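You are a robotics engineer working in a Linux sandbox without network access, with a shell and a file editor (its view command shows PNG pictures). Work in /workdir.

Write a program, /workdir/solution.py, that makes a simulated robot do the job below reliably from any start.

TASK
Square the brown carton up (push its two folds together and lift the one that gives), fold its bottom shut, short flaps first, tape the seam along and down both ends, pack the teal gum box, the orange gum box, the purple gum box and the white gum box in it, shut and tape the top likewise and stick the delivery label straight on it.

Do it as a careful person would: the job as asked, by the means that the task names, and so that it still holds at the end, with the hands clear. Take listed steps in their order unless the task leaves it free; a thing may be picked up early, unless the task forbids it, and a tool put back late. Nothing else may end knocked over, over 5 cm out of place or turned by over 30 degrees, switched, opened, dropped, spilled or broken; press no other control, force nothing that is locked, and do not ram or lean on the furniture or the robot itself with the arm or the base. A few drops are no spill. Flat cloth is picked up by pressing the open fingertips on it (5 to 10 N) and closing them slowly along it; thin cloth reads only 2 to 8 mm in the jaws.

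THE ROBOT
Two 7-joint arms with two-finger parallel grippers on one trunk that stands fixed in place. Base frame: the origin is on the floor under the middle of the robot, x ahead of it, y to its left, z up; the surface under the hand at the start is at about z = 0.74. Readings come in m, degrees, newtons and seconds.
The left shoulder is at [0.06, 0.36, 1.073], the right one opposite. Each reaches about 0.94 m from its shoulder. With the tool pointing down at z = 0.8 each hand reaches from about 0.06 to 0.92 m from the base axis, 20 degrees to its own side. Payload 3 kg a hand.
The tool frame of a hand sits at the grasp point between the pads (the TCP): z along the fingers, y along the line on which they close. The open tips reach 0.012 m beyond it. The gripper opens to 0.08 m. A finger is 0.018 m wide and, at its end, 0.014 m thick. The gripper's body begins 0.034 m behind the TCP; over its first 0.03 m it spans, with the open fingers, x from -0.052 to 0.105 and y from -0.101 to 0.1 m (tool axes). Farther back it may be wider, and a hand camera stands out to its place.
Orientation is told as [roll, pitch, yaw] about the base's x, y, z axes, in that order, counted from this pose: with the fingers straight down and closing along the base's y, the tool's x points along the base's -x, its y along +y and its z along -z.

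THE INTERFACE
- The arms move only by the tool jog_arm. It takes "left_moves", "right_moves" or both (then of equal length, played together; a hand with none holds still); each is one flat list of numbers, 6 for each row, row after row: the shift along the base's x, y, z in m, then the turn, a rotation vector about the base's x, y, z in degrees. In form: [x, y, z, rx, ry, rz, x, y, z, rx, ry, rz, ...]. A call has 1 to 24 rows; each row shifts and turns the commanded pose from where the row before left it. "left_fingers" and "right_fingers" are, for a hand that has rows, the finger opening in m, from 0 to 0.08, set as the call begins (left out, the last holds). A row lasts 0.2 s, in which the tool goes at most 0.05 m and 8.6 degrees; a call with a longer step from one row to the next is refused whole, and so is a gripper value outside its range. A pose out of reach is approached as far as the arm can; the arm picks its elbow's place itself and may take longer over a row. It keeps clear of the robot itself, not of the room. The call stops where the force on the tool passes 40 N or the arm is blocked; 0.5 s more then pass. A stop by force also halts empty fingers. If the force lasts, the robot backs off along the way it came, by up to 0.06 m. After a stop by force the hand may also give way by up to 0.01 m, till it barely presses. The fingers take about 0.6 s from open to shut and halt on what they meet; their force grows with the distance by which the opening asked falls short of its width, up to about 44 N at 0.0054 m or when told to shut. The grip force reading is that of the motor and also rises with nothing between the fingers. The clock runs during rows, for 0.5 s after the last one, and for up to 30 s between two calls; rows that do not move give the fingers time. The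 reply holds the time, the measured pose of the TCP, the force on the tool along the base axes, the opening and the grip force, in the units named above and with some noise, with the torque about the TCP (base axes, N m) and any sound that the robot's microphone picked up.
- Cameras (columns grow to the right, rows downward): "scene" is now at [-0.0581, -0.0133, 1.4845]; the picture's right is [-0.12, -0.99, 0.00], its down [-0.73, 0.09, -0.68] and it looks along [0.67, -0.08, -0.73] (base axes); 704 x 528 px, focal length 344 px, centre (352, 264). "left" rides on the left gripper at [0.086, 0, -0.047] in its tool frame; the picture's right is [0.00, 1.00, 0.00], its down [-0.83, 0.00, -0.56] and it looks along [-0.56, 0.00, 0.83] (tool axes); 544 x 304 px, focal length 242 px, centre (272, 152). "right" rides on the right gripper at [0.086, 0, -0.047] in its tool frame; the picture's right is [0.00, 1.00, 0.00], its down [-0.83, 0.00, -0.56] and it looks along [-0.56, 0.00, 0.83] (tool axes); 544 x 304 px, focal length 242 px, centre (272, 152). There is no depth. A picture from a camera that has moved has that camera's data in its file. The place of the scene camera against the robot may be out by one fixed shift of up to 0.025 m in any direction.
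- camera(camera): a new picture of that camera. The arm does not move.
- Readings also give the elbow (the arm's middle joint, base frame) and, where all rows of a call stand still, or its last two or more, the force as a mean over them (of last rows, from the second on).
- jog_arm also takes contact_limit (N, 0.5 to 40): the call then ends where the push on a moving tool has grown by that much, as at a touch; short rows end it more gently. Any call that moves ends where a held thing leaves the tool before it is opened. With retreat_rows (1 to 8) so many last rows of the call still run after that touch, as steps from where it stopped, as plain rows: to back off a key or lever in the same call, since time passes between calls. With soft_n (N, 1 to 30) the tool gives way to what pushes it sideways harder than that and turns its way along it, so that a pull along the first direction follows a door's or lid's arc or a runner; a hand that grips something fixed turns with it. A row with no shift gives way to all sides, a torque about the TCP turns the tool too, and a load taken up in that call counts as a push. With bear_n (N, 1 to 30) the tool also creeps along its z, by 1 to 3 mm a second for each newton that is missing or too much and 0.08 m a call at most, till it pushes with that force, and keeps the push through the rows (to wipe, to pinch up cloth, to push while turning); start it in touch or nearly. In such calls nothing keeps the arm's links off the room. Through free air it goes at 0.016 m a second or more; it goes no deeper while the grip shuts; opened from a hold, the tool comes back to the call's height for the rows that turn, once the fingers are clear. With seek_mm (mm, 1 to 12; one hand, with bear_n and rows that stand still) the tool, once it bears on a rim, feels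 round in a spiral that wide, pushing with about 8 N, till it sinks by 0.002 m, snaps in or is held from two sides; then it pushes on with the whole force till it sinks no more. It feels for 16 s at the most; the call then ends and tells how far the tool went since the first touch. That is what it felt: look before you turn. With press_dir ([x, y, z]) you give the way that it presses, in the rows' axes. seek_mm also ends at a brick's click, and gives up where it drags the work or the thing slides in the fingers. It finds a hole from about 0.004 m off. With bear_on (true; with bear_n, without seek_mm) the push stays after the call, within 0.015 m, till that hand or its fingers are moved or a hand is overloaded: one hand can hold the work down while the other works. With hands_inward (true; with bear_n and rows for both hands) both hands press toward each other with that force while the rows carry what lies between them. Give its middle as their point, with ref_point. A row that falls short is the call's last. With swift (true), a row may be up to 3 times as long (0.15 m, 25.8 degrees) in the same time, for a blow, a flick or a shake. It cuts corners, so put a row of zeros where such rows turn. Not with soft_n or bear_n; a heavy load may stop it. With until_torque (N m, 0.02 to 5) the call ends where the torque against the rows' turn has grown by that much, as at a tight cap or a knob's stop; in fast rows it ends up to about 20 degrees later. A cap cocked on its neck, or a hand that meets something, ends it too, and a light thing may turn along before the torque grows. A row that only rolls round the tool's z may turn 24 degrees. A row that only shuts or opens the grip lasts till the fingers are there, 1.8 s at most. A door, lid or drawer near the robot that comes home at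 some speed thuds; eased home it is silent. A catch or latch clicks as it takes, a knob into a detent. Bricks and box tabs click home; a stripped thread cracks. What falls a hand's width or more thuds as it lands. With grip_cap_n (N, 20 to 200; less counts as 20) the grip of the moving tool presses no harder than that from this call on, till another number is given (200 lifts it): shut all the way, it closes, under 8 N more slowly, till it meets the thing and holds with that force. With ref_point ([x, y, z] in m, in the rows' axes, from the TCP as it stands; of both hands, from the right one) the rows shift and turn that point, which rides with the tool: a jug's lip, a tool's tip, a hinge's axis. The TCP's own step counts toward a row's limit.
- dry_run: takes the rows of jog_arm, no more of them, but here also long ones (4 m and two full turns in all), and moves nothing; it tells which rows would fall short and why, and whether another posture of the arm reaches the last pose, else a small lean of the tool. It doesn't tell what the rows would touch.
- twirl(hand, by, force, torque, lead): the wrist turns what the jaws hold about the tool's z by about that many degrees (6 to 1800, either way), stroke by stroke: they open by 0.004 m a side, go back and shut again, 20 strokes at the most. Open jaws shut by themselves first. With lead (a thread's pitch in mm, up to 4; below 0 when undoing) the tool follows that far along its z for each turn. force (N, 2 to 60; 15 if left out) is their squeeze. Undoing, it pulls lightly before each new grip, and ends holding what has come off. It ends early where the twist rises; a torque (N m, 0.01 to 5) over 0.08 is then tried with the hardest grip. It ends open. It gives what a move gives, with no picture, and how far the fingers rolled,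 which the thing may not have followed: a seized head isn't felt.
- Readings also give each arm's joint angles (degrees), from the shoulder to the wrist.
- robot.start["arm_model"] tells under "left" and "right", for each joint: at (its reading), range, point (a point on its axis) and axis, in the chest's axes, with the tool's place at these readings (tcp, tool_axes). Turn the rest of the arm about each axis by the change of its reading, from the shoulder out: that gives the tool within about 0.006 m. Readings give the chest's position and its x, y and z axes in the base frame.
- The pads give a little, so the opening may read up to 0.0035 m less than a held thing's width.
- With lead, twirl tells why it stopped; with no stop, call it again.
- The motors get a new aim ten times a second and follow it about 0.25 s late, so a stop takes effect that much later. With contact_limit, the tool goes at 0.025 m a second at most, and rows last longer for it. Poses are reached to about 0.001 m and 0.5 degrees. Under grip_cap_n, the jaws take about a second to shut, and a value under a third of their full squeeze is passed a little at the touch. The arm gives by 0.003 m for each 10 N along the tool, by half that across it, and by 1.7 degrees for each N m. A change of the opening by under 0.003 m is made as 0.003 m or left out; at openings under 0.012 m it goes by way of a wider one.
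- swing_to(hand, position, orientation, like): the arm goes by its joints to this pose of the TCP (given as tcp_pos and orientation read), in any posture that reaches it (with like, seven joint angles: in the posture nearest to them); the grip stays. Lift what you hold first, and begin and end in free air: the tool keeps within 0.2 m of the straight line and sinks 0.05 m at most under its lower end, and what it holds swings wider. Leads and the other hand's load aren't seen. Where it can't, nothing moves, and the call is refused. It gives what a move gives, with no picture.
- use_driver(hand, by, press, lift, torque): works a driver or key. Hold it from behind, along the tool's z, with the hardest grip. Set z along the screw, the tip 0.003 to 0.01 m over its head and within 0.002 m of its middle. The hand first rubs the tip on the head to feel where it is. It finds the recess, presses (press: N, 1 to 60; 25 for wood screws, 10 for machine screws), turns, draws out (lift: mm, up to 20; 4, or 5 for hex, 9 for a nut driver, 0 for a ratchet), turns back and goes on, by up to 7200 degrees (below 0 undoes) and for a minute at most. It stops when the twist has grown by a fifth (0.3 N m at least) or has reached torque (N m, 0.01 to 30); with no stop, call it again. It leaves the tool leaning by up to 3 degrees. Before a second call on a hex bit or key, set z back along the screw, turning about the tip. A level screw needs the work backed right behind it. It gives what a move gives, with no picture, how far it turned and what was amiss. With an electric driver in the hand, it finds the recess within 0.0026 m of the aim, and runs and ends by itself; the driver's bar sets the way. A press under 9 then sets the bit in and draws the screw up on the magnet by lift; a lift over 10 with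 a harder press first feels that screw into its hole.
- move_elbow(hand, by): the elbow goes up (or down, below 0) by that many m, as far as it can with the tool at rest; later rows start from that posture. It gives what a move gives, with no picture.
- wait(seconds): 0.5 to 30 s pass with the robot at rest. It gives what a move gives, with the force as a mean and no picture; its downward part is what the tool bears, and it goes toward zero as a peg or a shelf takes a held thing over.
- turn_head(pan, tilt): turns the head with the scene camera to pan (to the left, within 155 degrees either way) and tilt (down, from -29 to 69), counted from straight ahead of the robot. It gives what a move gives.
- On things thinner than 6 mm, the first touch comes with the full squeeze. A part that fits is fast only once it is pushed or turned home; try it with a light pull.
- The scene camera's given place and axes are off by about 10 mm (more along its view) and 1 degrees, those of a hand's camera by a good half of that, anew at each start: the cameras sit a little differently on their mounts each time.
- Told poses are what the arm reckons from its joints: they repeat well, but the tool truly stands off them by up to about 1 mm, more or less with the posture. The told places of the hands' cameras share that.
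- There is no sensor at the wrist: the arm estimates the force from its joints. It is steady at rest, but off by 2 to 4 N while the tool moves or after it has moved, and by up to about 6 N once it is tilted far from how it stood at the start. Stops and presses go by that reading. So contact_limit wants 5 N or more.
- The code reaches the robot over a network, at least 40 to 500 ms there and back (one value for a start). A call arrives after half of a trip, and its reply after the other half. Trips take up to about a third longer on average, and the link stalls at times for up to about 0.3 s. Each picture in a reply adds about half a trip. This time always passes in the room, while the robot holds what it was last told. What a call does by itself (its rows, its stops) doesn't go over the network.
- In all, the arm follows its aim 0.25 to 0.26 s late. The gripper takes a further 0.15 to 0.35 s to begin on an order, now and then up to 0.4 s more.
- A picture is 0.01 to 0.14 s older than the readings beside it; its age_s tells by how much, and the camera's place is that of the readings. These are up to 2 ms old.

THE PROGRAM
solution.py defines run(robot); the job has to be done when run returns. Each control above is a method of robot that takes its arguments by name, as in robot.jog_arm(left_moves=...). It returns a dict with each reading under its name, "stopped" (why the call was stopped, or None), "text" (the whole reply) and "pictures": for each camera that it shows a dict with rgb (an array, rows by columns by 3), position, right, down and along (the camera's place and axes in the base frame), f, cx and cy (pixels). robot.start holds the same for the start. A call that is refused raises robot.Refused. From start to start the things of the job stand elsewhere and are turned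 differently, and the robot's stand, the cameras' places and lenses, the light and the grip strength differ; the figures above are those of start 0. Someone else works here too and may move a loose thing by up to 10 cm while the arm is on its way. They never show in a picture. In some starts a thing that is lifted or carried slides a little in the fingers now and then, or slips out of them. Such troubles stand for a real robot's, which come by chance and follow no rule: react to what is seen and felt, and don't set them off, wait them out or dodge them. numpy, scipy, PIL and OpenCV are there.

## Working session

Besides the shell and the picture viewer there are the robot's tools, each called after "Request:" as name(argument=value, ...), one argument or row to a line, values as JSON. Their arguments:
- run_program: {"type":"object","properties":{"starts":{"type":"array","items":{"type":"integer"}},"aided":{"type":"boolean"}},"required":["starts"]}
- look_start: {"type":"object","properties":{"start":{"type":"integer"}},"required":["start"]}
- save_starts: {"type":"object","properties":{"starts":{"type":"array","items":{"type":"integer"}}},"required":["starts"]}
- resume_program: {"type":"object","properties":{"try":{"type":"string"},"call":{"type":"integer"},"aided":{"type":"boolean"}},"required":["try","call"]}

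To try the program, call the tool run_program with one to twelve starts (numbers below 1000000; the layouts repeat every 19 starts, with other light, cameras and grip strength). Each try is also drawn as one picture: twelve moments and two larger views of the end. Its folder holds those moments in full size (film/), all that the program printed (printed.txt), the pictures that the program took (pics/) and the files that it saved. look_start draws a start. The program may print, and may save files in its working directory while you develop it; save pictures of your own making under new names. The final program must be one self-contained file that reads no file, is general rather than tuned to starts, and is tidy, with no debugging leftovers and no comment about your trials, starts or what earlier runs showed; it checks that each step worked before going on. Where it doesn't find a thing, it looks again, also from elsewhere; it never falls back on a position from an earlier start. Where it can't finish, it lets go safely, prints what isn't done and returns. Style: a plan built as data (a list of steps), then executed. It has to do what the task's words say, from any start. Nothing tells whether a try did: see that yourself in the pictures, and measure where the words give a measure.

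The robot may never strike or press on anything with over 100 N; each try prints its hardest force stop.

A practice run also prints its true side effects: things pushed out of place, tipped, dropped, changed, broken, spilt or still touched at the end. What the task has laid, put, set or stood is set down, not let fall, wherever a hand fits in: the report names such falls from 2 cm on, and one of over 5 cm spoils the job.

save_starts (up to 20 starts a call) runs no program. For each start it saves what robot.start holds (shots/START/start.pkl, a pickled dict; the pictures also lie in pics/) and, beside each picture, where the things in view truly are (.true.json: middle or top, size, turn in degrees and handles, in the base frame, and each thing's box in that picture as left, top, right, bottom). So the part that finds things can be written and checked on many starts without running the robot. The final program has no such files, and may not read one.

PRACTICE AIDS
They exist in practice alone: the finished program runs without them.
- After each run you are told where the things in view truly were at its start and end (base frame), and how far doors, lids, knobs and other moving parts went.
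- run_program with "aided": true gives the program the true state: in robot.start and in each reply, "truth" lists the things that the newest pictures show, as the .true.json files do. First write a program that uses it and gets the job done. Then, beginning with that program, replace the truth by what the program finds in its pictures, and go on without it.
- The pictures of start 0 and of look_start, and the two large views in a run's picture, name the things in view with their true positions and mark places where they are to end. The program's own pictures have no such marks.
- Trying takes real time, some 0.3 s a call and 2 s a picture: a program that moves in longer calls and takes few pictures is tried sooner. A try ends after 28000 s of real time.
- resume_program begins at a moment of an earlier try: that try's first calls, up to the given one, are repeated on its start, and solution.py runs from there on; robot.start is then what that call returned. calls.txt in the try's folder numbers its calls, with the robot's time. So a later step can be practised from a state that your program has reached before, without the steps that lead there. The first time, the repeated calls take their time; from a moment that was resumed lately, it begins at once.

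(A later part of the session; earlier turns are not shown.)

Request:
run_program(
  starts=[0,1,2,3,4,5,6,7,8,9],
  aided=true,
)

```text
start 0: the program ran to its end; ended at 39 s after 28 calls; force stops 0; side effects: none; picture: runs/040_start0/film.png
truly, at the start (base frame, m): brown carton middle [0.54, -0.164, 0.742], turned -136.0 degrees; teal gum box middle [0.566, 0.025, 0.758], turned -92.0 degrees; brown carton inside top [0.511, -0.134, 0.806], turned -136.0 degrees; orange gum box middle [0.506, 0.109, 0.758], turned -76.0 degrees; purple gum box middle [0.671, 0.003, 0.758], turned -151.0 degrees; white gum box middle [0.635, 0.112, 0.758], turned -17.0 degrees; delivery label middle [0.764, 0.11, 0.815], turned -96.0 degrees; brown carton left top flap middle [0.617, -0.195, 0.748], turned to 0.0 degrees (shut 90.0, open 0.0); brown carton left wall middle [0.564, -0.141, 0.748], turned to 2.0 degrees (shut 90.0, open 0.0); brown carton front top flap middle [0.596, -0.221, 0.742], turned to 0.0 degrees (shut 90.0, open 0.0); brown carton back wall middle [0.451, -0.251, 0.75], turned to 178.0 degrees (shut 90.0, open 0.0); brown carton back top flap middle [0.507, -0.308, 0.75], turned to 0.0 degrees (shut 90.0, open 0.0); brown carton left bottom flap middle [0.51, -0.087, 0.748], turned to 0.0 degrees (shut 90.0, open 0.0); brown carton front bottom flap middle [0.484, -0.107, 0.742], turned to 0.0 degrees (shut 90.0, open 0.0); brown carton back bottom flap middle [0.395, -0.194, 0.75], turned to 0.0 degrees (shut 90.0, open 0.0); white lead middle [0.591, 0.28, 0.743]
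truly, at the end (base frame, m): brown carton middle [0.54, -0.164, 0.742], turned -136.0 degrees; teal gum box middle [0.566, 0.025, 0.758], turned -92.0 degrees; brown carton inside top [0.511, -0.134, 0.806], turned -136.0 degrees; orange gum box middle [0.506, 0.109, 0.758], turned -76.0 degrees; purple gum box middle [0.671, 0.003, 0.758], turned -151.0 degrees; white gum box middle [0.635, 0.112, 0.758], turned -17.0 degrees; delivery label middle [0.764, 0.11, 0.815], turned -96.0 degrees
truly, parts that move: brown carton left top flap turns from 90 (shut) to 0 (open) degrees: 0 at the start, 0 to 0 on the way, 0 at the end; brown carton left wall turns from 90 (shut) to 0 (open) degrees: 2 at the start, 2 to 2 on the way, 2 at the end; brown carton front top flap turns from 90 (shut) to 0 (open) degrees: 0 at the start, 0 to 0 on the way, 0 at the end; brown carton back wall turns from 90 (shut) to 0 (open) degrees: 178 at the start, 178 to 178 on the way, 178 at the end; brown carton back top flap turns from 90 (shut) to 0 (open) degrees: 0 at the start, 0 to 0 on the way, 0 at the end; brown carton left bottom flap turns from 90 (shut) to 0 (open) degrees: 0 at the start, 0 to 0 on the way, 0 at the end; brown carton front bottom flap turns from 90 (shut) to 0 (open) degrees: 0 at the start, 0 to 0 on the way, 0 at the end; brown carton back bottom flap turns from 90 (shut) to 0 (open) degrees: 0 at the start, 0 to 0 on the way, 0 at the end

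start 1: the program ran to its end; ended at 37 s after 29 calls; force stops 0; side effects: none; picture: runs/040_start1/film.png
truly, at the start (base frame, m): brown carton middle [0.737, -0.069, 0.742], turned -105.0 degrees; teal gum box middle [0.686, 0.171, 0.758], turned 138.0 degrees; brown carton inside top [0.697, -0.058, 0.806], turned -105.0 degrees; orange gum box middle [0.575, 0.024, 0.758], turned 177.0 degrees; purple gum box middle [0.804, 0.109, 0.758], turned -92.0 degrees; white gum box middle [0.53, 0.203, 0.758], turned 27.0 degrees; delivery label middle [0.881, 0.177, 0.815], turned -82.0 degrees; brown carton back bottom flap middle [0.627, -0.168, 0.75], turned to 0.0 degrees (shut 90.0, open 0.0); brown carton back wall middle [0.704, -0.189, 0.75], turned to 178.0 degrees (shut 90.0, open 0.0); brown carton front bottom flap middle [0.66, -0.048, 0.742], turned to 0.0 degrees (shut 90.0, open 0.0); brown carton left bottom flap middle [0.672, -0.017, 0.748], turned to 0.0 degrees (shut 90.0, open 0.0); brown carton left wall middle [0.746, -0.037, 0.748], turned to 2.0 degrees (shut 90.0, open 0.0); brown carton back top flap middle [0.782, -0.211, 0.75], turned to 0.0 degrees (shut 90.0, open 0.0); red tape gun middle [0.652, -0.373, 0.769], turned -22.0 degrees; brown carton front top flap middle [0.815, -0.09, 0.742], turned to 0.0 degrees (shut 90.0, open 0.0); brown carton left top flap middle [0.819, -0.058, 0.748], turned to 0.0 degrees (shut 90.0, open 0.0)
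truly, at the end (base frame, m): brown carton middle [0.737, -0.069, 0.742], turned -105.0 degrees; teal gum box middle [0.686, 0.171, 0.758], turned 138.0 degrees; brown carton inside top [0.697, -0.058, 0.806], turned -105.0 degrees; orange gum box middle [0.575, 0.024, 0.758], turned 177.0 degrees; purple gum box middle [0.804, 0.109, 0.758], turned -92.0 degrees; white gum box middle [0.53, 0.203, 0.758], turned 27.0 degrees; delivery label middle [0.881, 0.177, 0.815], turned -82.0 degrees
truly, parts that move: brown carton back bottom flap turns from 90 (shut) to 0 (open) degrees: 0 at the start, 0 to 0 on the way, 0 at the end; brown carton back wall turns from 90 (shut) to 0 (open) degrees: 178 at the start, 178 to 178 on the way, 178 at the end; brown carton front bottom flap turns from 90 (shut) to 0 (open) degrees: 0 at the start, 0 to 0 on the way, 0 at the end; brown carton left bottom flap turns from 90 (shut) to 0 (open) degrees: 0 at the start, 0 to 0 on the way, 0 at the end; brown carton left wall turns from 90 (shut) to 0 (open) degrees: 2 at the start, 2 to 2 on the way, 2 at the end; brown carton back top flap turns from 90 (shut) to 0 (open) degrees: 0 at the start, 0 to 0 on the way, 0 at the end; brown carton front top flap turns from 90 (shut) to 0 (open) degrees: 0 at the start, 0 to 0 on the way, 0 at the end; brown carton left top flap turns from 90 (shut) to 0 (open) degrees: 0 at the start, 0 to 0 on the way, 0 at the end

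start 2: the program ran to its end; ended at 31 s after 28 calls; force stops 0; side effects: none; picture: runs/040_start2/film.png
truly, at the start (base frame, m): brown carton middle [0.573, -0.233, 0.742], turned -72.0 degrees; teal gum box middle [0.547, -0.037, 0.758], turned -77.0 degrees; brown carton inside top [0.533, -0.247, 0.806], turned -72.0 degrees; orange gum box middle [0.577, 0.066, 0.758], turned -73.0 degrees; purple gum box middle [0.667, -0.026, 0.758], turned -2.0 degrees; white gum box middle [0.454, 0.108, 0.758], turned 173.0 degrees; delivery label middle [0.742, 0.001, 0.815], turned -86.0 degrees; brown carton left bottom flap middle [0.491, -0.226, 0.748], turned to 0.0 degrees (shut 90.0, open 0.0); brown carton front bottom flap middle [0.497, -0.259, 0.742], turned to 0.0 degrees (shut 90.0, open 0.0); brown carton left wall middle [0.563, -0.202, 0.748], turned to 2.0 degrees (shut 90.0, open 0.0); brown carton back bottom flap middle [0.537, -0.377, 0.75], turned to 0.0 degrees (shut 90.0, open 0.0); brown carton back wall middle [0.613, -0.352, 0.75], turned to 178.0 degrees (shut 90.0, open 0.0); brown carton left top flap middle [0.635, -0.178, 0.748], turned to 0.0 degrees (shut 90.0, open 0.0); brown carton front top flap middle [0.649, -0.208, 0.742], turned to 0.0 degrees (shut 90.0, open 0.0); brown carton back top flap middle [0.689, -0.326, 0.75], turned to 0.0 degrees (shut 90.0, open 0.0); white lead middle [0.591, 0.23, 0.743]
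truly, at the end (base frame, m): brown carton middle [0.573, -0.233, 0.742], turned -72.0 degrees; teal gum box middle [0.547, -0.037, 0.758], turned -77.0 degrees; brown carton inside top [0.533, -0.247, 0.806], turned -72.0 degrees; orange gum box middle [0.577, 0.066, 0.758], turned -73.0 degrees; purple gum box middle [0.667, -0.026, 0.758], turned -2.0 degrees; white gum box middle [0.454, 0.108, 0.758], turned 173.0 degrees; delivery label middle [0.742, 0.001, 0.815], turned -86.0 degrees; red tape gun middle [0.579, -0.56, 0.769], turned 5.0 degrees
truly, parts that move: brown carton left bottom flap turns from 90 (shut) to 0 (open) degrees: 0 at the start, 0 to 0 on the way, 0 at the end; brown carton front bottom flap turns from 90 (shut) to 0 (open) degrees: 0 at the start, 0 to 0 on the way, 0 at the end; brown carton left wall turns from 90 (shut) to 0 (open) degrees: 2 at the start, 2 to 2 on the way, 2 at the end; brown carton back bottom flap turns from 90 (shut) to 0 (open) degrees: 0 at the start, 0 to 0 on the way, 0 at the end; brown carton back wall turns from 90 (shut) to 0 (open) degrees: 178 at the start, 178 to 178 on the way, 178 at the end; brown carton left top flap turns from 90 (shut) to 0 (open) degrees: 0 at the start, 0 to 0 on the way, 0 at the end; brown carton front top flap turns from 90 (shut) to 0 (open) degrees: 0 at the start, 0 to 0 on the way, 0 at the end; brown carton back top flap turns from 90 (shut) to 0 (open) degrees: 0 at the start, 0 to 0 on the way, 0 at the end

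start 3: the program ran to its end; ended at 35 s after 28 calls; force stops 0; side effects: none; picture: runs/040_start3/film.png
truly, at the start (base frame, m): brown carton middle [0.653, -0.061, 0.742], turned -76.0 degrees; teal gum box middle [0.477, 0.094, 0.758], turned 33.0 degrees; brown carton inside top [0.612, -0.071, 0.806], turned -76.0 degrees; orange gum box middle [0.573, 0.171, 0.758], turned 32.0 degrees; purple gum box middle [0.684, 0.135, 0.758], turned -26.0 degrees; white gum box middle [0.645, 0.266, 0.758], turned 107.0 degrees; delivery label middle [0.763, 0.193, 0.815], turned -80.0 degrees; brown carton front bottom flap middle [0.576, -0.081, 0.742], turned to 0.0 degrees (shut 90.0, open 0.0); brown carton left bottom flap middle [0.571, -0.048, 0.748], turned to 0.0 degrees (shut 90.0, open 0.0); brown carton back bottom flap middle [0.607, -0.202, 0.75], turned to 0.0 degrees (shut 90.0, open 0.0); brown carton left wall middle [0.645, -0.029, 0.748], turned to 2.0 degrees (shut 90.0, open 0.0); brown carton back wall middle [0.684, -0.182, 0.75], turned to 178.0 degrees (shut 90.0, open 0.0); brown carton left top flap middle [0.719, -0.01, 0.748], turned to 0.0 degrees (shut 90.0, open 0.0); brown carton front top flap middle [0.731, -0.041, 0.742], turned to 0.0 degrees (shut 90.0, open 0.0); brown carton back top flap middle [0.762, -0.162, 0.75], turned to 0.0 degrees (shut 90.0, open 0.0); white lead middle [0.591, 0.38, 0.743]
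truly, at the end (base frame, m): brown carton middle [0.653, -0.061, 0.742], turned -76.0 degrees; teal gum box middle [0.477, 0.094, 0.758], turned 33.0 degrees; brown carton inside top [0.612, -0.071, 0.806], turned -76.0 degrees; orange gum box middle [0.573, 0.171, 0.758], turned 32.0 degrees; purple gum box middle [0.684, 0.135, 0.758], turned -26.0 degrees; white gum box middle [0.645, 0.266, 0.758], turned 107.0 degrees; delivery label middle [0.763, 0.193, 0.815], turned -80.0 degrees
truly, parts that move: brown carton front bottom flap turns from 90 (shut) to 0 (open) degrees: 0 at the start, 0 to 0 on the way, 0 at the end; brown carton left bottom flap turns from 90 (shut) to 0 (open) degrees: 0 at the start, 0 to 0 on the way, 0 at the end; brown carton back bottom flap turns from 90 (shut) to 0 (open) degrees: 0 at the start, 0 to 0 on the way, 0 at the end; brown carton left wall turns from 90 (shut) to 0 (open) degrees: 2 at the start, 2 to 2 on the way, 2 at the end; brown carton back wall turns from 90 (shut) to 0 (open) degrees: 178 at the start, 178 to 178 on the way, 178 at the end; brown carton left top flap turns from 90 (shut) to 0 (open) degrees: 0 at the start, 0 to 0 on the way, 0 at the end; brown carton front top flap turns from 90 (shut) to 0 (open) degrees: 0 at the start, 0 to 0 on the way, 0 at the end; brown carton back top flap turns from 90 (shut) to 0 (open) degrees: 0 at the start, 0 to 0 on the way, 0 at the end

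start 4: the program ran to its end; ended at 37 s after 28 calls; force stops 0; side effects: none; picture: runs/040_start4/film.png
truly, at the start (base frame, m): brown carton middle [0.622, -0.096, 0.742], turned -106.0 degrees; teal gum box middle [0.517, 0.108, 0.758], turned 154.0 degrees; brown carton inside top [0.581, -0.084, 0.806], turned -106.0 degrees; orange gum box middle [0.676, 0.205, 0.758], turned -84.0 degrees; purple gum box middle [0.789, 0.27, 0.758], turned -179.0 degrees; white gum box middle [0.729, 0.065, 0.758], turned -96.0 degrees; delivery label middle [0.799, 0.151, 0.815], turned -91.0 degrees; brown carton back top flap middle [0.663, -0.238, 0.75], turned to 0.0 degrees (shut 90.0, open 0.0); brown carton back wall middle [0.587, -0.215, 0.75], turned to 178.0 degrees (shut 90.0, open 0.0); white lead middle [0.641, 0.38, 0.743]; brown carton back bottom flap middle [0.51, -0.193, 0.75], turned to 0.0 degrees (shut 90.0, open 0.0); red tape gun middle [0.695, -0.445, 0.769], turned 9.0 degrees; brown carton front top flap middle [0.699, -0.118, 0.742], turned to 0.0 degrees (shut 90.0, open 0.0); brown carton left top flap middle [0.704, -0.086, 0.748], turned to 0.0 degrees (shut 90.0, open 0.0); brown carton left wall middle [0.631, -0.064, 0.748], turned to 2.0 degrees (shut 90.0, open 0.0); brown carton front bottom flap middle [0.545, -0.073, 0.742], turned to 0.0 degrees (shut 90.0, open 0.0)
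truly, at the end (base frame, m): brown carton middle [0.622, -0.096, 0.742], turned -106.0 degrees; teal gum box middle [0.517, 0.108, 0.758], turned 154.0 degrees; brown carton inside top [0.581, -0.084, 0.806], turned -106.0 degrees; orange gum box middle [0.676, 0.205, 0.758], turned -84.0 degrees; purple gum box middle [0.789, 0.27, 0.758], turned -179.0 degrees; white gum box middle [0.729, 0.065, 0.758], turned -96.0 degrees; delivery label middle [0.799, 0.151, 0.815], turned -91.0 degrees
truly, parts that move: brown carton back top flap turns from 90 (shut) to 0 (open) degrees: 0 at the start, 0 to 0 on the way, 0 at the end; brown carton back wall turns from 90 (shut) to 0 (open) degrees: 178 at the start, 178 to 178 on the way, 178 at the end; brown carton back bottom flap turns from 90 (shut) to 0 (open) degrees: 0 at the start, 0 to 0 on the way, 0 at the end; brown carton front top flap turns from 90 (shut) to 0 (open) degrees: 0 at the start, 0 to 0 on the way, 0 at the end; brown carton left top flap turns from 90 (shut) to 0 (open) degrees: 0 at the start, 0 to 0 on the way, 0 at the end; brown carton left wall turns from 90 (shut) to 0 (open) degrees: 2 at the start, 2 to 2 on the way, 2 at the end; brown carton front bottom flap turns from 90 (shut) to 0 (open) degrees: 0 at the start, 0 to 0 on the way, 0 at the end; brown carton left bottom flap turns from 90 (shut) to 0 (open) degrees: 0 at the start, 0 to 0 on the way, 0 at the end

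start 5: the program ran to its end; ended at 41 s after 28 calls; force stops 0; side effects: none; picture: runs/040_start5/film.png
truly, at the start (base frame, m): brown carton middle [0.613, 0.023, 0.742], turned -119.0 degrees; teal gum box middle [0.517, 0.208, 0.758], turned 47.0 degrees; brown carton inside top [0.577, 0.044, 0.806], turned -119.0 degrees; orange gum box middle [0.694, 0.181, 0.758], turned -90.0 degrees; purple gum box middle [0.793, 0.1, 0.758], turned 126.0 degrees; white gum box middle [0.677, 0.281, 0.758], turned 6.0 degrees; delivery label middle [0.875, 0.169, 0.815], turned -82.0 degrees; brown carton back top flap middle [0.622, -0.125, 0.75], turned to 0.0 degrees (shut 90.0, open 0.0); brown carton back wall middle [0.552, -0.086, 0.75], turned to 178.0 degrees (shut 90.0, open 0.0); brown carton back bottom flap middle [0.482, -0.047, 0.75], turned to 0.0 degrees (shut 90.0, open 0.0); brown carton front top flap middle [0.683, -0.016, 0.742], turned to 0.0 degrees (shut 90.0, open 0.0); white lead middle [0.691, 0.38, 0.743]; brown carton left top flap middle [0.696, 0.014, 0.748], turned to 0.0 degrees (shut 90.0, open 0.0); brown carton left wall middle [0.629, 0.051, 0.748], turned to 2.0 degrees (shut 90.0, open 0.0); brown carton front bottom flap middle [0.544, 0.062, 0.742], turned to 0.0 degrees (shut 90.0, open 0.0); brown carton left bottom flap middle [0.563, 0.089, 0.748], turned to 0.0 degrees (shut 90.0, open 0.0)
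truly, at the end (base frame, m): brown carton middle [0.613, 0.023, 0.742], turned -119.0 degrees; teal gum box middle [0.517, 0.208, 0.758], turned 47.0 degrees; brown carton inside top [0.577, 0.044, 0.806], turned -119.0 degrees; orange gum box middle [0.694, 0.181, 0.758], turned -90.0 degrees; purple gum box middle [0.793, 0.1, 0.758], turned 126.0 degrees; white gum box middle [0.677, 0.281, 0.758], turned 6.0 degrees; delivery label middle [0.875, 0.169, 0.815], turned -82.0 degrees
truly, parts that move: brown carton back top flap turns from 90 (shut) to 0 (open) degrees: 0 at the start, 0 to 0 on the way, 0 at the end; brown carton back wall turns from 90 (shut) to 0 (open) degrees: 178 at the start, 178 to 178 on the way, 178 at the end; brown carton back bottom flap turns from 90 (shut) to 0 (open) degrees: 0 at the start, 0 to 0 on the way, 0 at the end; brown carton front top flap turns from 90 (shut) to 0 (open) degrees: 0 at the start, 0 to 0 on the way, 0 at the end; brown carton left top flap turns from 90 (shut) to 0 (open) degrees: 0 at the start, 0 to 0 on the way, 0 at the end; brown carton left wall turns from 90 (shut) to 0 (open) degrees: 2 at the start, 2 to 2 on the way, 2 at the end; brown carton front bottom flap turns from 90 (shut) to 0 (open) degrees: 0 at the start, 0 to 0 on the way, 0 at the end; brown carton left bottom flap turns from 90 (shut) to 0 (open) degrees: 0 at the start, 0 to 0 on the way, 0 at the end

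start 6: the program ran to its end; ended at 33 s after 28 calls; force stops 0; side effects: none; picture: runs/040_start6/film.png
truly, at the start (base frame, m): brown carton middle [0.704, -0.144, 0.742], turned -103.0 degrees; teal gum box middle [0.708, 0.083, 0.758], turned 81.0 degrees; brown carton inside top [0.663, -0.134, 0.806], turned -103.0 degrees; orange gum box middle [0.496, 0.069, 0.758], turned -84.0 degrees; purple gum box middle [0.712, 0.011, 0.758], turned -98.0 degrees; white gum box middle [0.639, 0.164, 0.758], turned -178.0 degrees; delivery label middle [0.814, 0.112, 0.815], turned -88.0 degrees; brown carton back bottom flap middle [0.597, -0.247, 0.75], turned to 0.0 degrees (shut 90.0, open 0.0); brown carton back wall middle [0.675, -0.266, 0.75], turned to 178.0 degrees (shut 90.0, open 0.0); brown carton back top flap middle [0.753, -0.284, 0.75], turned to 0.0 degrees (shut 90.0, open 0.0); brown carton front bottom flap middle [0.626, -0.126, 0.742], turned to 0.0 degrees (shut 90.0, open 0.0); white lead middle [0.641, 0.28, 0.743]; red tape gun middle [0.658, -0.509, 0.769], turned -8.0 degrees; brown carton left bottom flap middle [0.637, -0.095, 0.748], turned to 0.0 degrees (shut 90.0, open 0.0); brown carton left wall middle [0.711, -0.112, 0.748], turned to 2.0 degrees (shut 90.0, open 0.0); brown carton front top flap middle [0.782, -0.163, 0.742], turned to 0.0 degrees (shut 90.0, open 0.0)
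truly, at the end (base frame, m): brown carton middle [0.704, -0.144, 0.742], turned -103.0 degrees; teal gum box middle [0.708, 0.083, 0.758], turned 81.0 degrees; brown carton inside top [0.663, -0.134, 0.806], turned -103.0 degrees; orange gum box middle [0.496, 0.069, 0.758], turned -84.0 degrees; purple gum box middle [0.712, 0.011, 0.758], turned -98.0 degrees; white gum box middle [0.639, 0.164, 0.758], turned -178.0 degrees; delivery label middle [0.814, 0.112, 0.815], turned -88.0 degrees
truly, parts that move: brown carton back bottom flap turns from 90 (shut) to 0 (open) degrees: 0 at the start, 0 to 0 on the way, 0 at the end; brown carton back wall turns from 90 (shut) to 0 (open) degrees: 178 at the start, 178 to 178 on the way, 178 at the end; brown carton back top flap turns from 90 (shut) to 0 (open) degrees: 0 at the start, 0 to 0 on the way, 0 at the end; brown carton front bottom flap turns from 90 (shut) to 0 (open) degrees: 0 at the start, 0 to 0 on the way, 0 at the end; brown carton left bottom flap turns from 90 (shut) to 0 (open) degrees: 0 at the start, 0 to 0 on the way, 0 at the end; brown carton left wall turns from 90 (shut) to 0 (open) degrees: 2 at the start, 2 to 2 on the way, 2 at the end; brown carton front top flap turns from 90 (shut) to 0 (open) degrees: 0 at the start, 0 to 0 on the way, 0 at the end; brown carton right bottom flap turns from 90 (shut) to 0 (open) degrees: -0 at the start, -0 to -0 on the way, -0 at the end

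start 7: the program ran to its end; ended at 33 s after 28 calls; force stops 0; side effects: none; picture: runs/040_start7/film.png
truly, at the start (base frame, m): brown carton middle [0.758, -0.235, 0.742], turned -96.0 degrees; teal gum box middle [0.571, -0.01, 0.758], turned 108.0 degrees; brown carton inside top [0.716, -0.231, 0.806], turned -96.0 degrees; orange gum box middle [0.714, 0.061, 0.758], turned -96.0 degrees; purple gum box middle [0.68, -0.017, 0.758], turned -100.0 degrees; white gum box middle [0.815, -0.075, 0.758], turned 12.0 degrees; delivery label middle [0.877, -0.003, 0.815], turned -89.0 degrees; brown carton back bottom flap middle [0.666, -0.351, 0.75], turned to 0.0 degrees (shut 90.0, open 0.0); brown carton front bottom flap middle [0.679, -0.227, 0.742], turned to 0.0 degrees (shut 90.0, open 0.0); brown carton back wall middle [0.745, -0.36, 0.75], turned to 178.0 degrees (shut 90.0, open 0.0); brown carton left bottom flap middle [0.686, -0.195, 0.748], turned to 0.0 degrees (shut 90.0, open 0.0); red tape gun middle [0.663, -0.548, 0.769], turned -6.0 degrees; brown carton left wall middle [0.762, -0.203, 0.748], turned to 2.0 degrees (shut 90.0, open 0.0); brown carton back top flap middle [0.825, -0.368, 0.75], turned to 0.0 degrees (shut 90.0, open 0.0); white lead middle [0.691, 0.23, 0.743]; white plug middle [0.809, 0.182, 0.746], turned -90.0 degrees
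truly, at the end (base frame, m): brown carton middle [0.758, -0.235, 0.742], turned -96.0 degrees; teal gum box middle [0.571, -0.01, 0.758], turned 108.0 degrees; brown carton inside top [0.716, -0.231, 0.806], turned -96.0 degrees; orange gum box middle [0.714, 0.061, 0.758], turned -96.0 degrees; purple gum box middle [0.68, -0.017, 0.758], turned -100.0 degrees; white gum box middle [0.815, -0.075, 0.758], turned 12.0 degrees; delivery label middle [0.877, -0.003, 0.815], turned -89.0 degrees
truly, parts that move: brown carton back bottom flap turns from 90 (shut) to 0 (open) degrees: 0 at the start, 0 to 0 on the way, 0 at the end; brown carton front bottom flap turns from 90 (shut) to 0 (open) degrees: 0 at the start, 0 to 0 on the way, 0 at the end; brown carton back wall turns from 90 (shut) to 0 (open) degrees: 178 at the start, 178 to 178 on the way, 178 at the end; brown carton left bottom flap turns from 90 (shut) to 0 (open) degrees: 0 at the start, 0 to 0 on the way, 0 at the end; brown carton left wall turns from 90 (shut) to 0 (open) degrees: 2 at the start, 2 to 2 on the way, 2 at the end; brown carton back top flap turns from 90 (shut) to 0 (open) degrees: 0 at the start, 0 to 0 on the way, 0 at the end; brown carton front top flap turns from 90 (shut) to 0 (open) degrees: 0 at the start, 0 to 0 on the way, 0 at the end; brown carton left top flap turns from 90 (shut) to 0 (open) degrees: 0 at the start, 0 to 0 on the way, 0 at the end

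start 8: the program ran to its end; ended at 38 s after 28 calls; force stops 0; side effects: none; picture: runs/040_start8/film.png
truly, at the start (base frame, m): brown carton middle [0.56, -0.08, 0.742], turned -108.0 degrees; teal gum box middle [0.518, 0.084, 0.758], turned 106.0 degrees; brown carton inside top [0.519, -0.068, 0.806], turned -108.0 degrees; orange gum box middle [0.451, 0.195, 0.758], turned 159.0 degrees; purple gum box middle [0.747, 0.006, 0.758], turned 32.0 degrees; white gum box middle [0.561, 0.202, 0.758], turned 20.0 degrees; delivery label middle [0.668, 0.177, 0.815], turned -79.0 degrees; white lead middle [0.591, 0.38, 0.743]; brown carton back wall middle [0.522, -0.199, 0.75], turned to 178.0 degrees (shut 90.0, open 0.0); brown carton back top flap middle [0.598, -0.224, 0.75], turned to 0.0 degrees (shut 90.0, open 0.0); white plug middle [0.709, 0.332, 0.746], turned -90.0 degrees; label feeder middle [0.71, 0.185, 0.777], turned -79.0 degrees; brown carton back bottom flap middle [0.445, -0.175, 0.75], turned to 0.0 degrees (shut 90.0, open 0.0); white plug middle [0.709, 0.428, 0.746], turned -90.0 degrees; brown carton front top flap middle [0.636, -0.105, 0.742], turned to 0.0 degrees (shut 90.0, open 0.0); brown carton left wall middle [0.569, -0.049, 0.748], turned to 2.0 degrees (shut 90.0, open 0.0)
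truly, at the end (base frame, m): brown carton middle [0.56, -0.08, 0.742], turned -108.0 degrees; teal gum box middle [0.518, 0.084, 0.758], turned 106.0 degrees; brown carton inside top [0.519, -0.068, 0.806], turned -108.0 degrees; orange gum box middle [0.451, 0.195, 0.758], turned 159.0 degrees; purple gum box middle [0.747, 0.006, 0.758], turned 32.0 degrees; white gum box middle [0.561, 0.202, 0.758], turned 20.0 degrees; delivery label middle [0.668, 0.177, 0.815], turned -79.0 degrees
truly, parts that move: brown carton back wall turns from 90 (shut) to 0 (open) degrees: 178 at the start, 178 to 178 on the way, 178 at the end; brown carton back top flap turns from 90 (shut) to 0 (open) degrees: 0 at the start, 0 to 0 on the way, 0 at the end; brown carton back bottom flap turns from 90 (shut) to 0 (open) degrees: 0 at the start, 0 to 0 on the way, 0 at the end; brown carton front top flap turns from 90 (shut) to 0 (open) degrees: 0 at the start, 0 to 0 on the way, 0 at the end; brown carton left wall turns from 90 (shut) to 0 (open) degrees: 2 at the start, 2 to 2 on the way, 2 at the end; brown carton left top flap turns from 90 (shut) to 0 (open) degrees: 0 at the start, 0 to 0 on the way, 0 at the end; brown carton front bottom flap turns from 90 (shut) to 0 (open) degrees: 0 at the start, 0 to 0 on the way, 0 at the end; brown carton left bottom flap turns from 90 (shut) to 0 (open) degrees: 0 at the start, 0 to 0 on the way, 0 at the end

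start 9: the program ran to its end; ended at 38 s after 29 calls; force stops 0; side effects: none; picture: runs/040_start9/film.png
truly, at the start (base frame, m): teal gum box middle [0.691, 0.133, 0.758], turned -77.0 degrees; brown carton inside top [0.726, -0.16, 0.806], turned 151.0 degrees; orange gum box middle [0.641, 0.238, 0.758], turned 3.0 degrees; purple gum box middle [0.718, 0.045, 0.758], turned 126.0 degrees; white gum box middle [0.792, 0.189, 0.758], turned 115.0 degrees; delivery label middle [0.89, 0.16, 0.815], turned -63.0 degrees; brown carton back top flap middle [0.557, -0.207, 0.75], turned to 0.0 degrees (shut 90.0, open 0.0); brown carton back wall middle [0.596, -0.137, 0.75], turned to 178.0 degrees (shut 90.0, open 0.0); brown carton right bottom flap middle [0.604, -0.054, 0.744], turned to -0.0 degrees (shut 90.0, open 0.0); brown carton back bottom flap middle [0.635, -0.066, 0.75], turned to 0.0 degrees (shut 90.0, open 0.0); brown carton front top flap middle [0.667, -0.267, 0.742], turned to 0.0 degrees (shut 90.0, open 0.0); brown carton left top flap middle [0.697, -0.279, 0.748], turned to 0.0 degrees (shut 90.0, open 0.0); brown carton left wall middle [0.734, -0.212, 0.748], turned to 2.0 degrees (shut 90.0, open 0.0); white lead middle [0.691, 0.38, 0.743]; brown carton front bottom flap middle [0.744, -0.127, 0.742], turned to 0.0 degrees (shut 90.0, open 0.0); red tape gun middle [0.672, -0.393, 0.769], turned -6.0 degrees
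truly, at the end (base frame, m): teal gum box middle [0.691, 0.133, 0.758], turned -77.0 degrees; brown carton inside top [0.726, -0.16, 0.806], turned 151.0 degrees; orange gum box middle [0.641, 0.238, 0.758], turned 3.0 degrees; purple gum box middle [0.718, 0.045, 0.758], turned 126.0 degrees; white gum box middle [0.792, 0.189, 0.758], turned 115.0 degrees; delivery label middle [0.89, 0.16, 0.815], turned -63.0 degrees
truly, parts that move: brown carton back top flap turns from 90 (shut) to 0 (open) degrees: 0 at the start, 0 to 0 on the way, 0 at the end; brown carton back wall turns from 90 (shut) to 0 (open) degrees: 178 at the start, 178 to 178 on the way, 178 at the end; brown carton right bottom flap turns from 90 (shut) to 0 (open) degrees: -0 at the start, -0 to -0 on the way, -0 at the end; brown carton back bottom flap turns from 90 (shut) to 0 (open) degrees: 0 at the start, 0 to 0 on the way, 0 at the end; brown carton front top flap turns from 90 (shut) to 0 (open) degrees: 0 at the start, 0 to 0 on the way, 0 at the end; brown carton left top flap turns from 90 (shut) to 0 (open) degrees: 0 at the start, 0 to 0 on the way, 0 at the end; brown carton left wall turns from 90 (shut) to 0 (open) degrees: 2 at the start, 2 to 2 on the way, 2 at the end; brown carton front bottom flap turns from 90 (shut) to 0 (open) degrees: 0 at the start, 0 to 0 on the way, 0 at the end
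```

```bash
cd /workdir
cat > dev/sv.py <<'E'
import pickle,glob,numpy as np,cv2
def load(s):
    f=sorted(glob.glob('/workdir/runs/*_start%d/survey.pkl'%s))[-1]; D,M=pickle.load(open(f,'rb')); T={}
    for n,(P,pose,tr) in D.items():
        for t in tr or []: T.setdefault(t['name'],t)
    return D,T
def tile(ims,cols,scale=1,name='m'):
    h=max(i.shape[0] for i in ims); w=max(i.shape[1] for i in ims); rows=-(-len(ims)//cols); M=np.zeros((rows*h,cols*w,3),np.uint8)
    for k,i in enumerate(ims):
        if i.ndim==2: i=np.dstack([i]*3)
        M[k//cols*h:k//cols*h+i.shape[0],k%cols*w:k%cols*w+i.shape[1]]=i
    cv2.imwrite('/workdir/v/%s.png'%name,cv2.resize(M[...,::-1],None,fx=scale,fy=scale,interpolation=cv2.INTER_AREA if scale<1 else cv2.INTER_CUBIC))
E
cd dev; python3 - <<'E'
from sv import *
D,T=load(7); print(D['left0'][0].keys())
tile([D[n][0]['rgb'] for n in ('left3','left0','left1','left2','right3','right0','right1','right2','label','gun','teal','white')],3,1.0)
for s in range(10):
    D,T=load(s); print(s,[(n,T[n]['centre'],T[n]['yaw']) for n in ('carton leaflet','red tape gun','label feeder') if n in T])
print(T['carton leaflet'])
E
```

```text
dict_keys(['position', 'right', 'down', 'along', 'f', 'cx', 'cy', 'age_s', 'rgb'])
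0 [('carton leaflet', [0.863, -0.201, 0.873], -98.0), ('red tape gun', [0.663, -0.54, 0.769], -13.0), ('label feeder', [0.807, 0.105, 0.777], -96.0)]
1 [('red tape gun', [0.652, -0.373, 0.769], -22.0), ('label feeder', [0.924, 0.183, 0.777], -82.0)]
2 [('red tape gun', [0.579, -0.56, 0.769], 5.0), ('label feeder', [0.785, 0.005, 0.777], -86.0)]
3 [('red tape gun', [0.619, -0.414, 0.769], 5.0), ('label feeder', [0.805, 0.201, 0.777], -80.0)]
4 [('red tape gun', [0.695, -0.445, 0.769], 9.0), ('label feeder', [0.842, 0.15, 0.777], -91.0)]
5 [('red tape gun', [0.655, -0.448, 0.769], -2.0), ('label feeder', [0.918, 0.175, 0.777], -82.0)]
6 [('red tape gun', [0.658, -0.509, 0.769], -8.0), ('label feeder', [0.857, 0.114, 0.777], -88.0)]
7 [('red tape gun', [0.663, -0.548, 0.769], -6.0), ('label feeder', [0.92, -0.003, 0.777], -89.0)]
8 [('carton leaflet', [0.925, -0.15, 0.873], -90.0), ('red tape gun', [0.651, -0.396, 0.769], 12.0), ('label feeder', [0.71, 0.185, 0.777], -79.0)]
9 [('carton leaflet', [0.988, -0.166, 0.873], -95.0), ('red tape gun', [0.672, -0.393, 0.769], -6.0), ('label feeder', [0.928, 0.18, 0.777], -63.0)]
{'name': 'carton leaflet', 'centre': [0.988, -0.166, 0.873], 'size': [0.42, 0.193, 0.265], 'yaw': -95.0, 'tilt': 0, 'foot_top_z': [0.74, 1.005]}
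```

View /workdir/v/m.png

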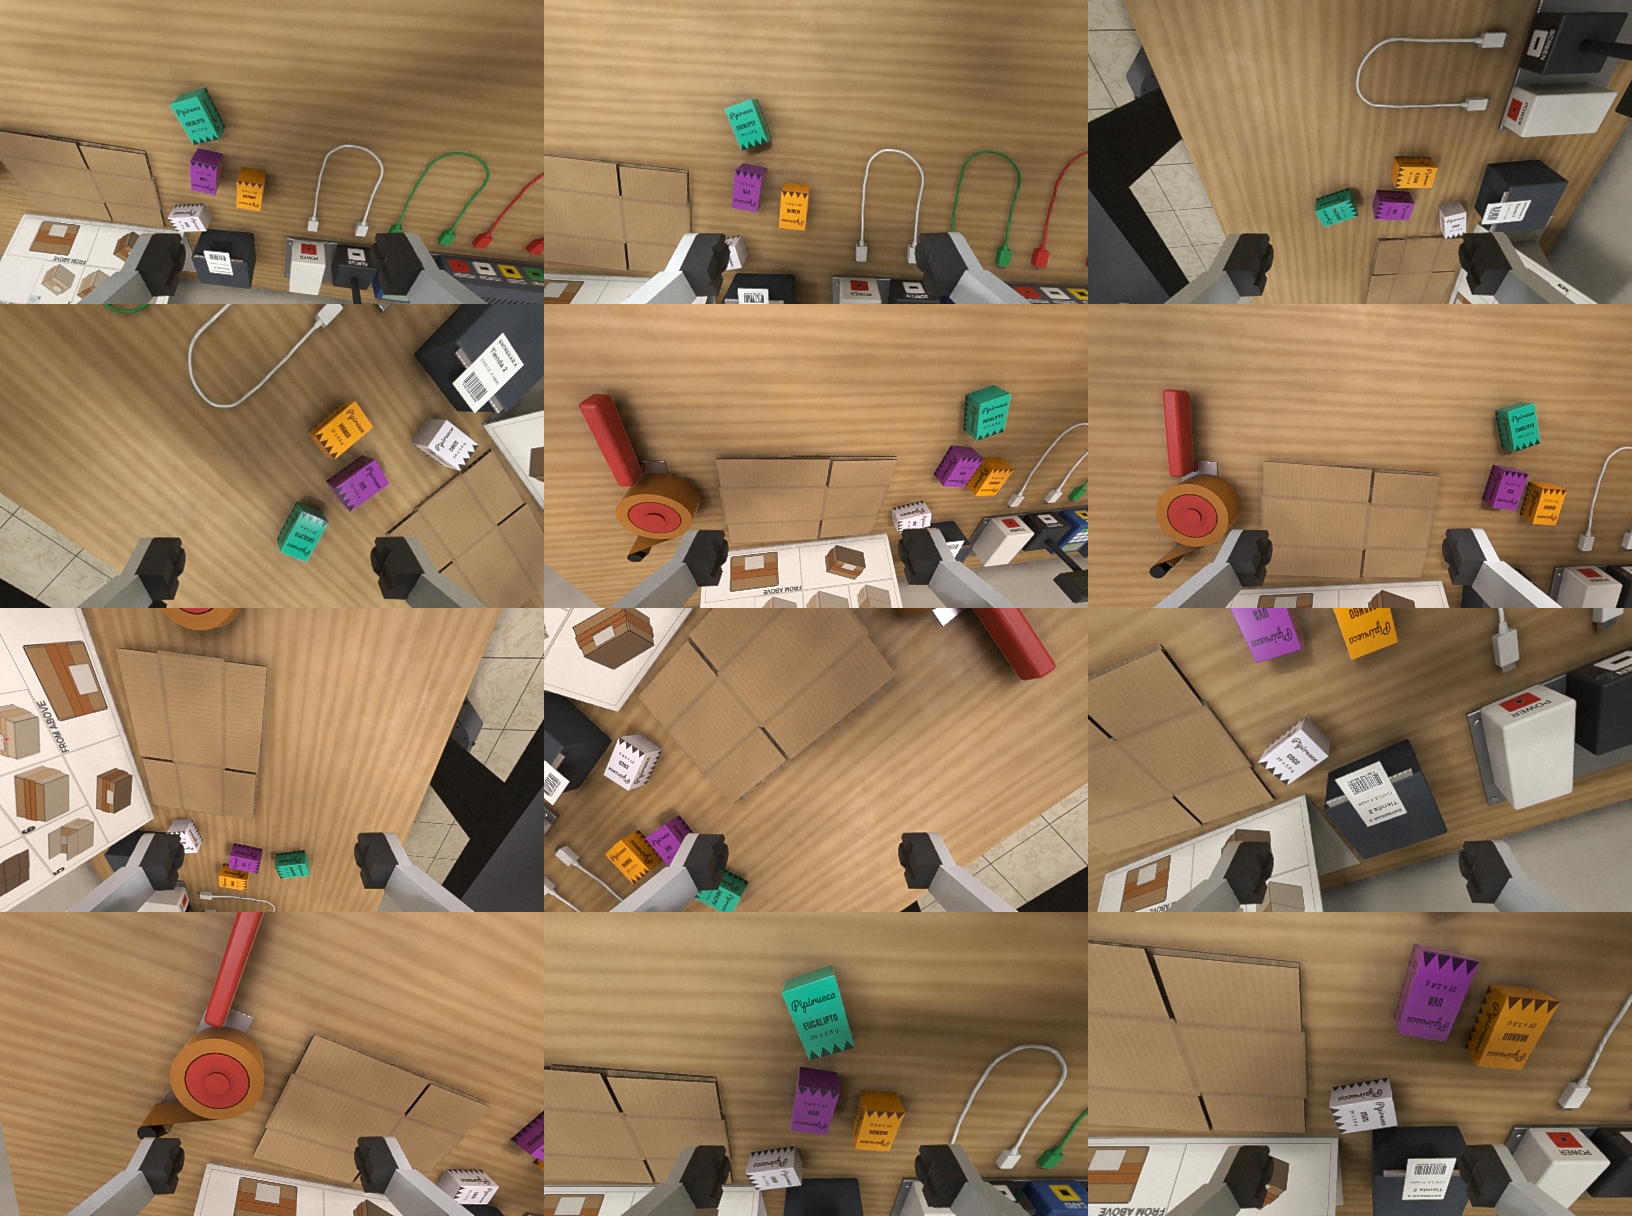

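```bash
cd /workdir/dev; python3 - <<'E'
from sv import *
ims=[]
for s in range(10):
    D,T=load(s); ims+= [D['right0'][0]['rgb'], D['left0'][0]['rgb']]
tile(ims,4,0.8)
E
```

```text
(no output)
```

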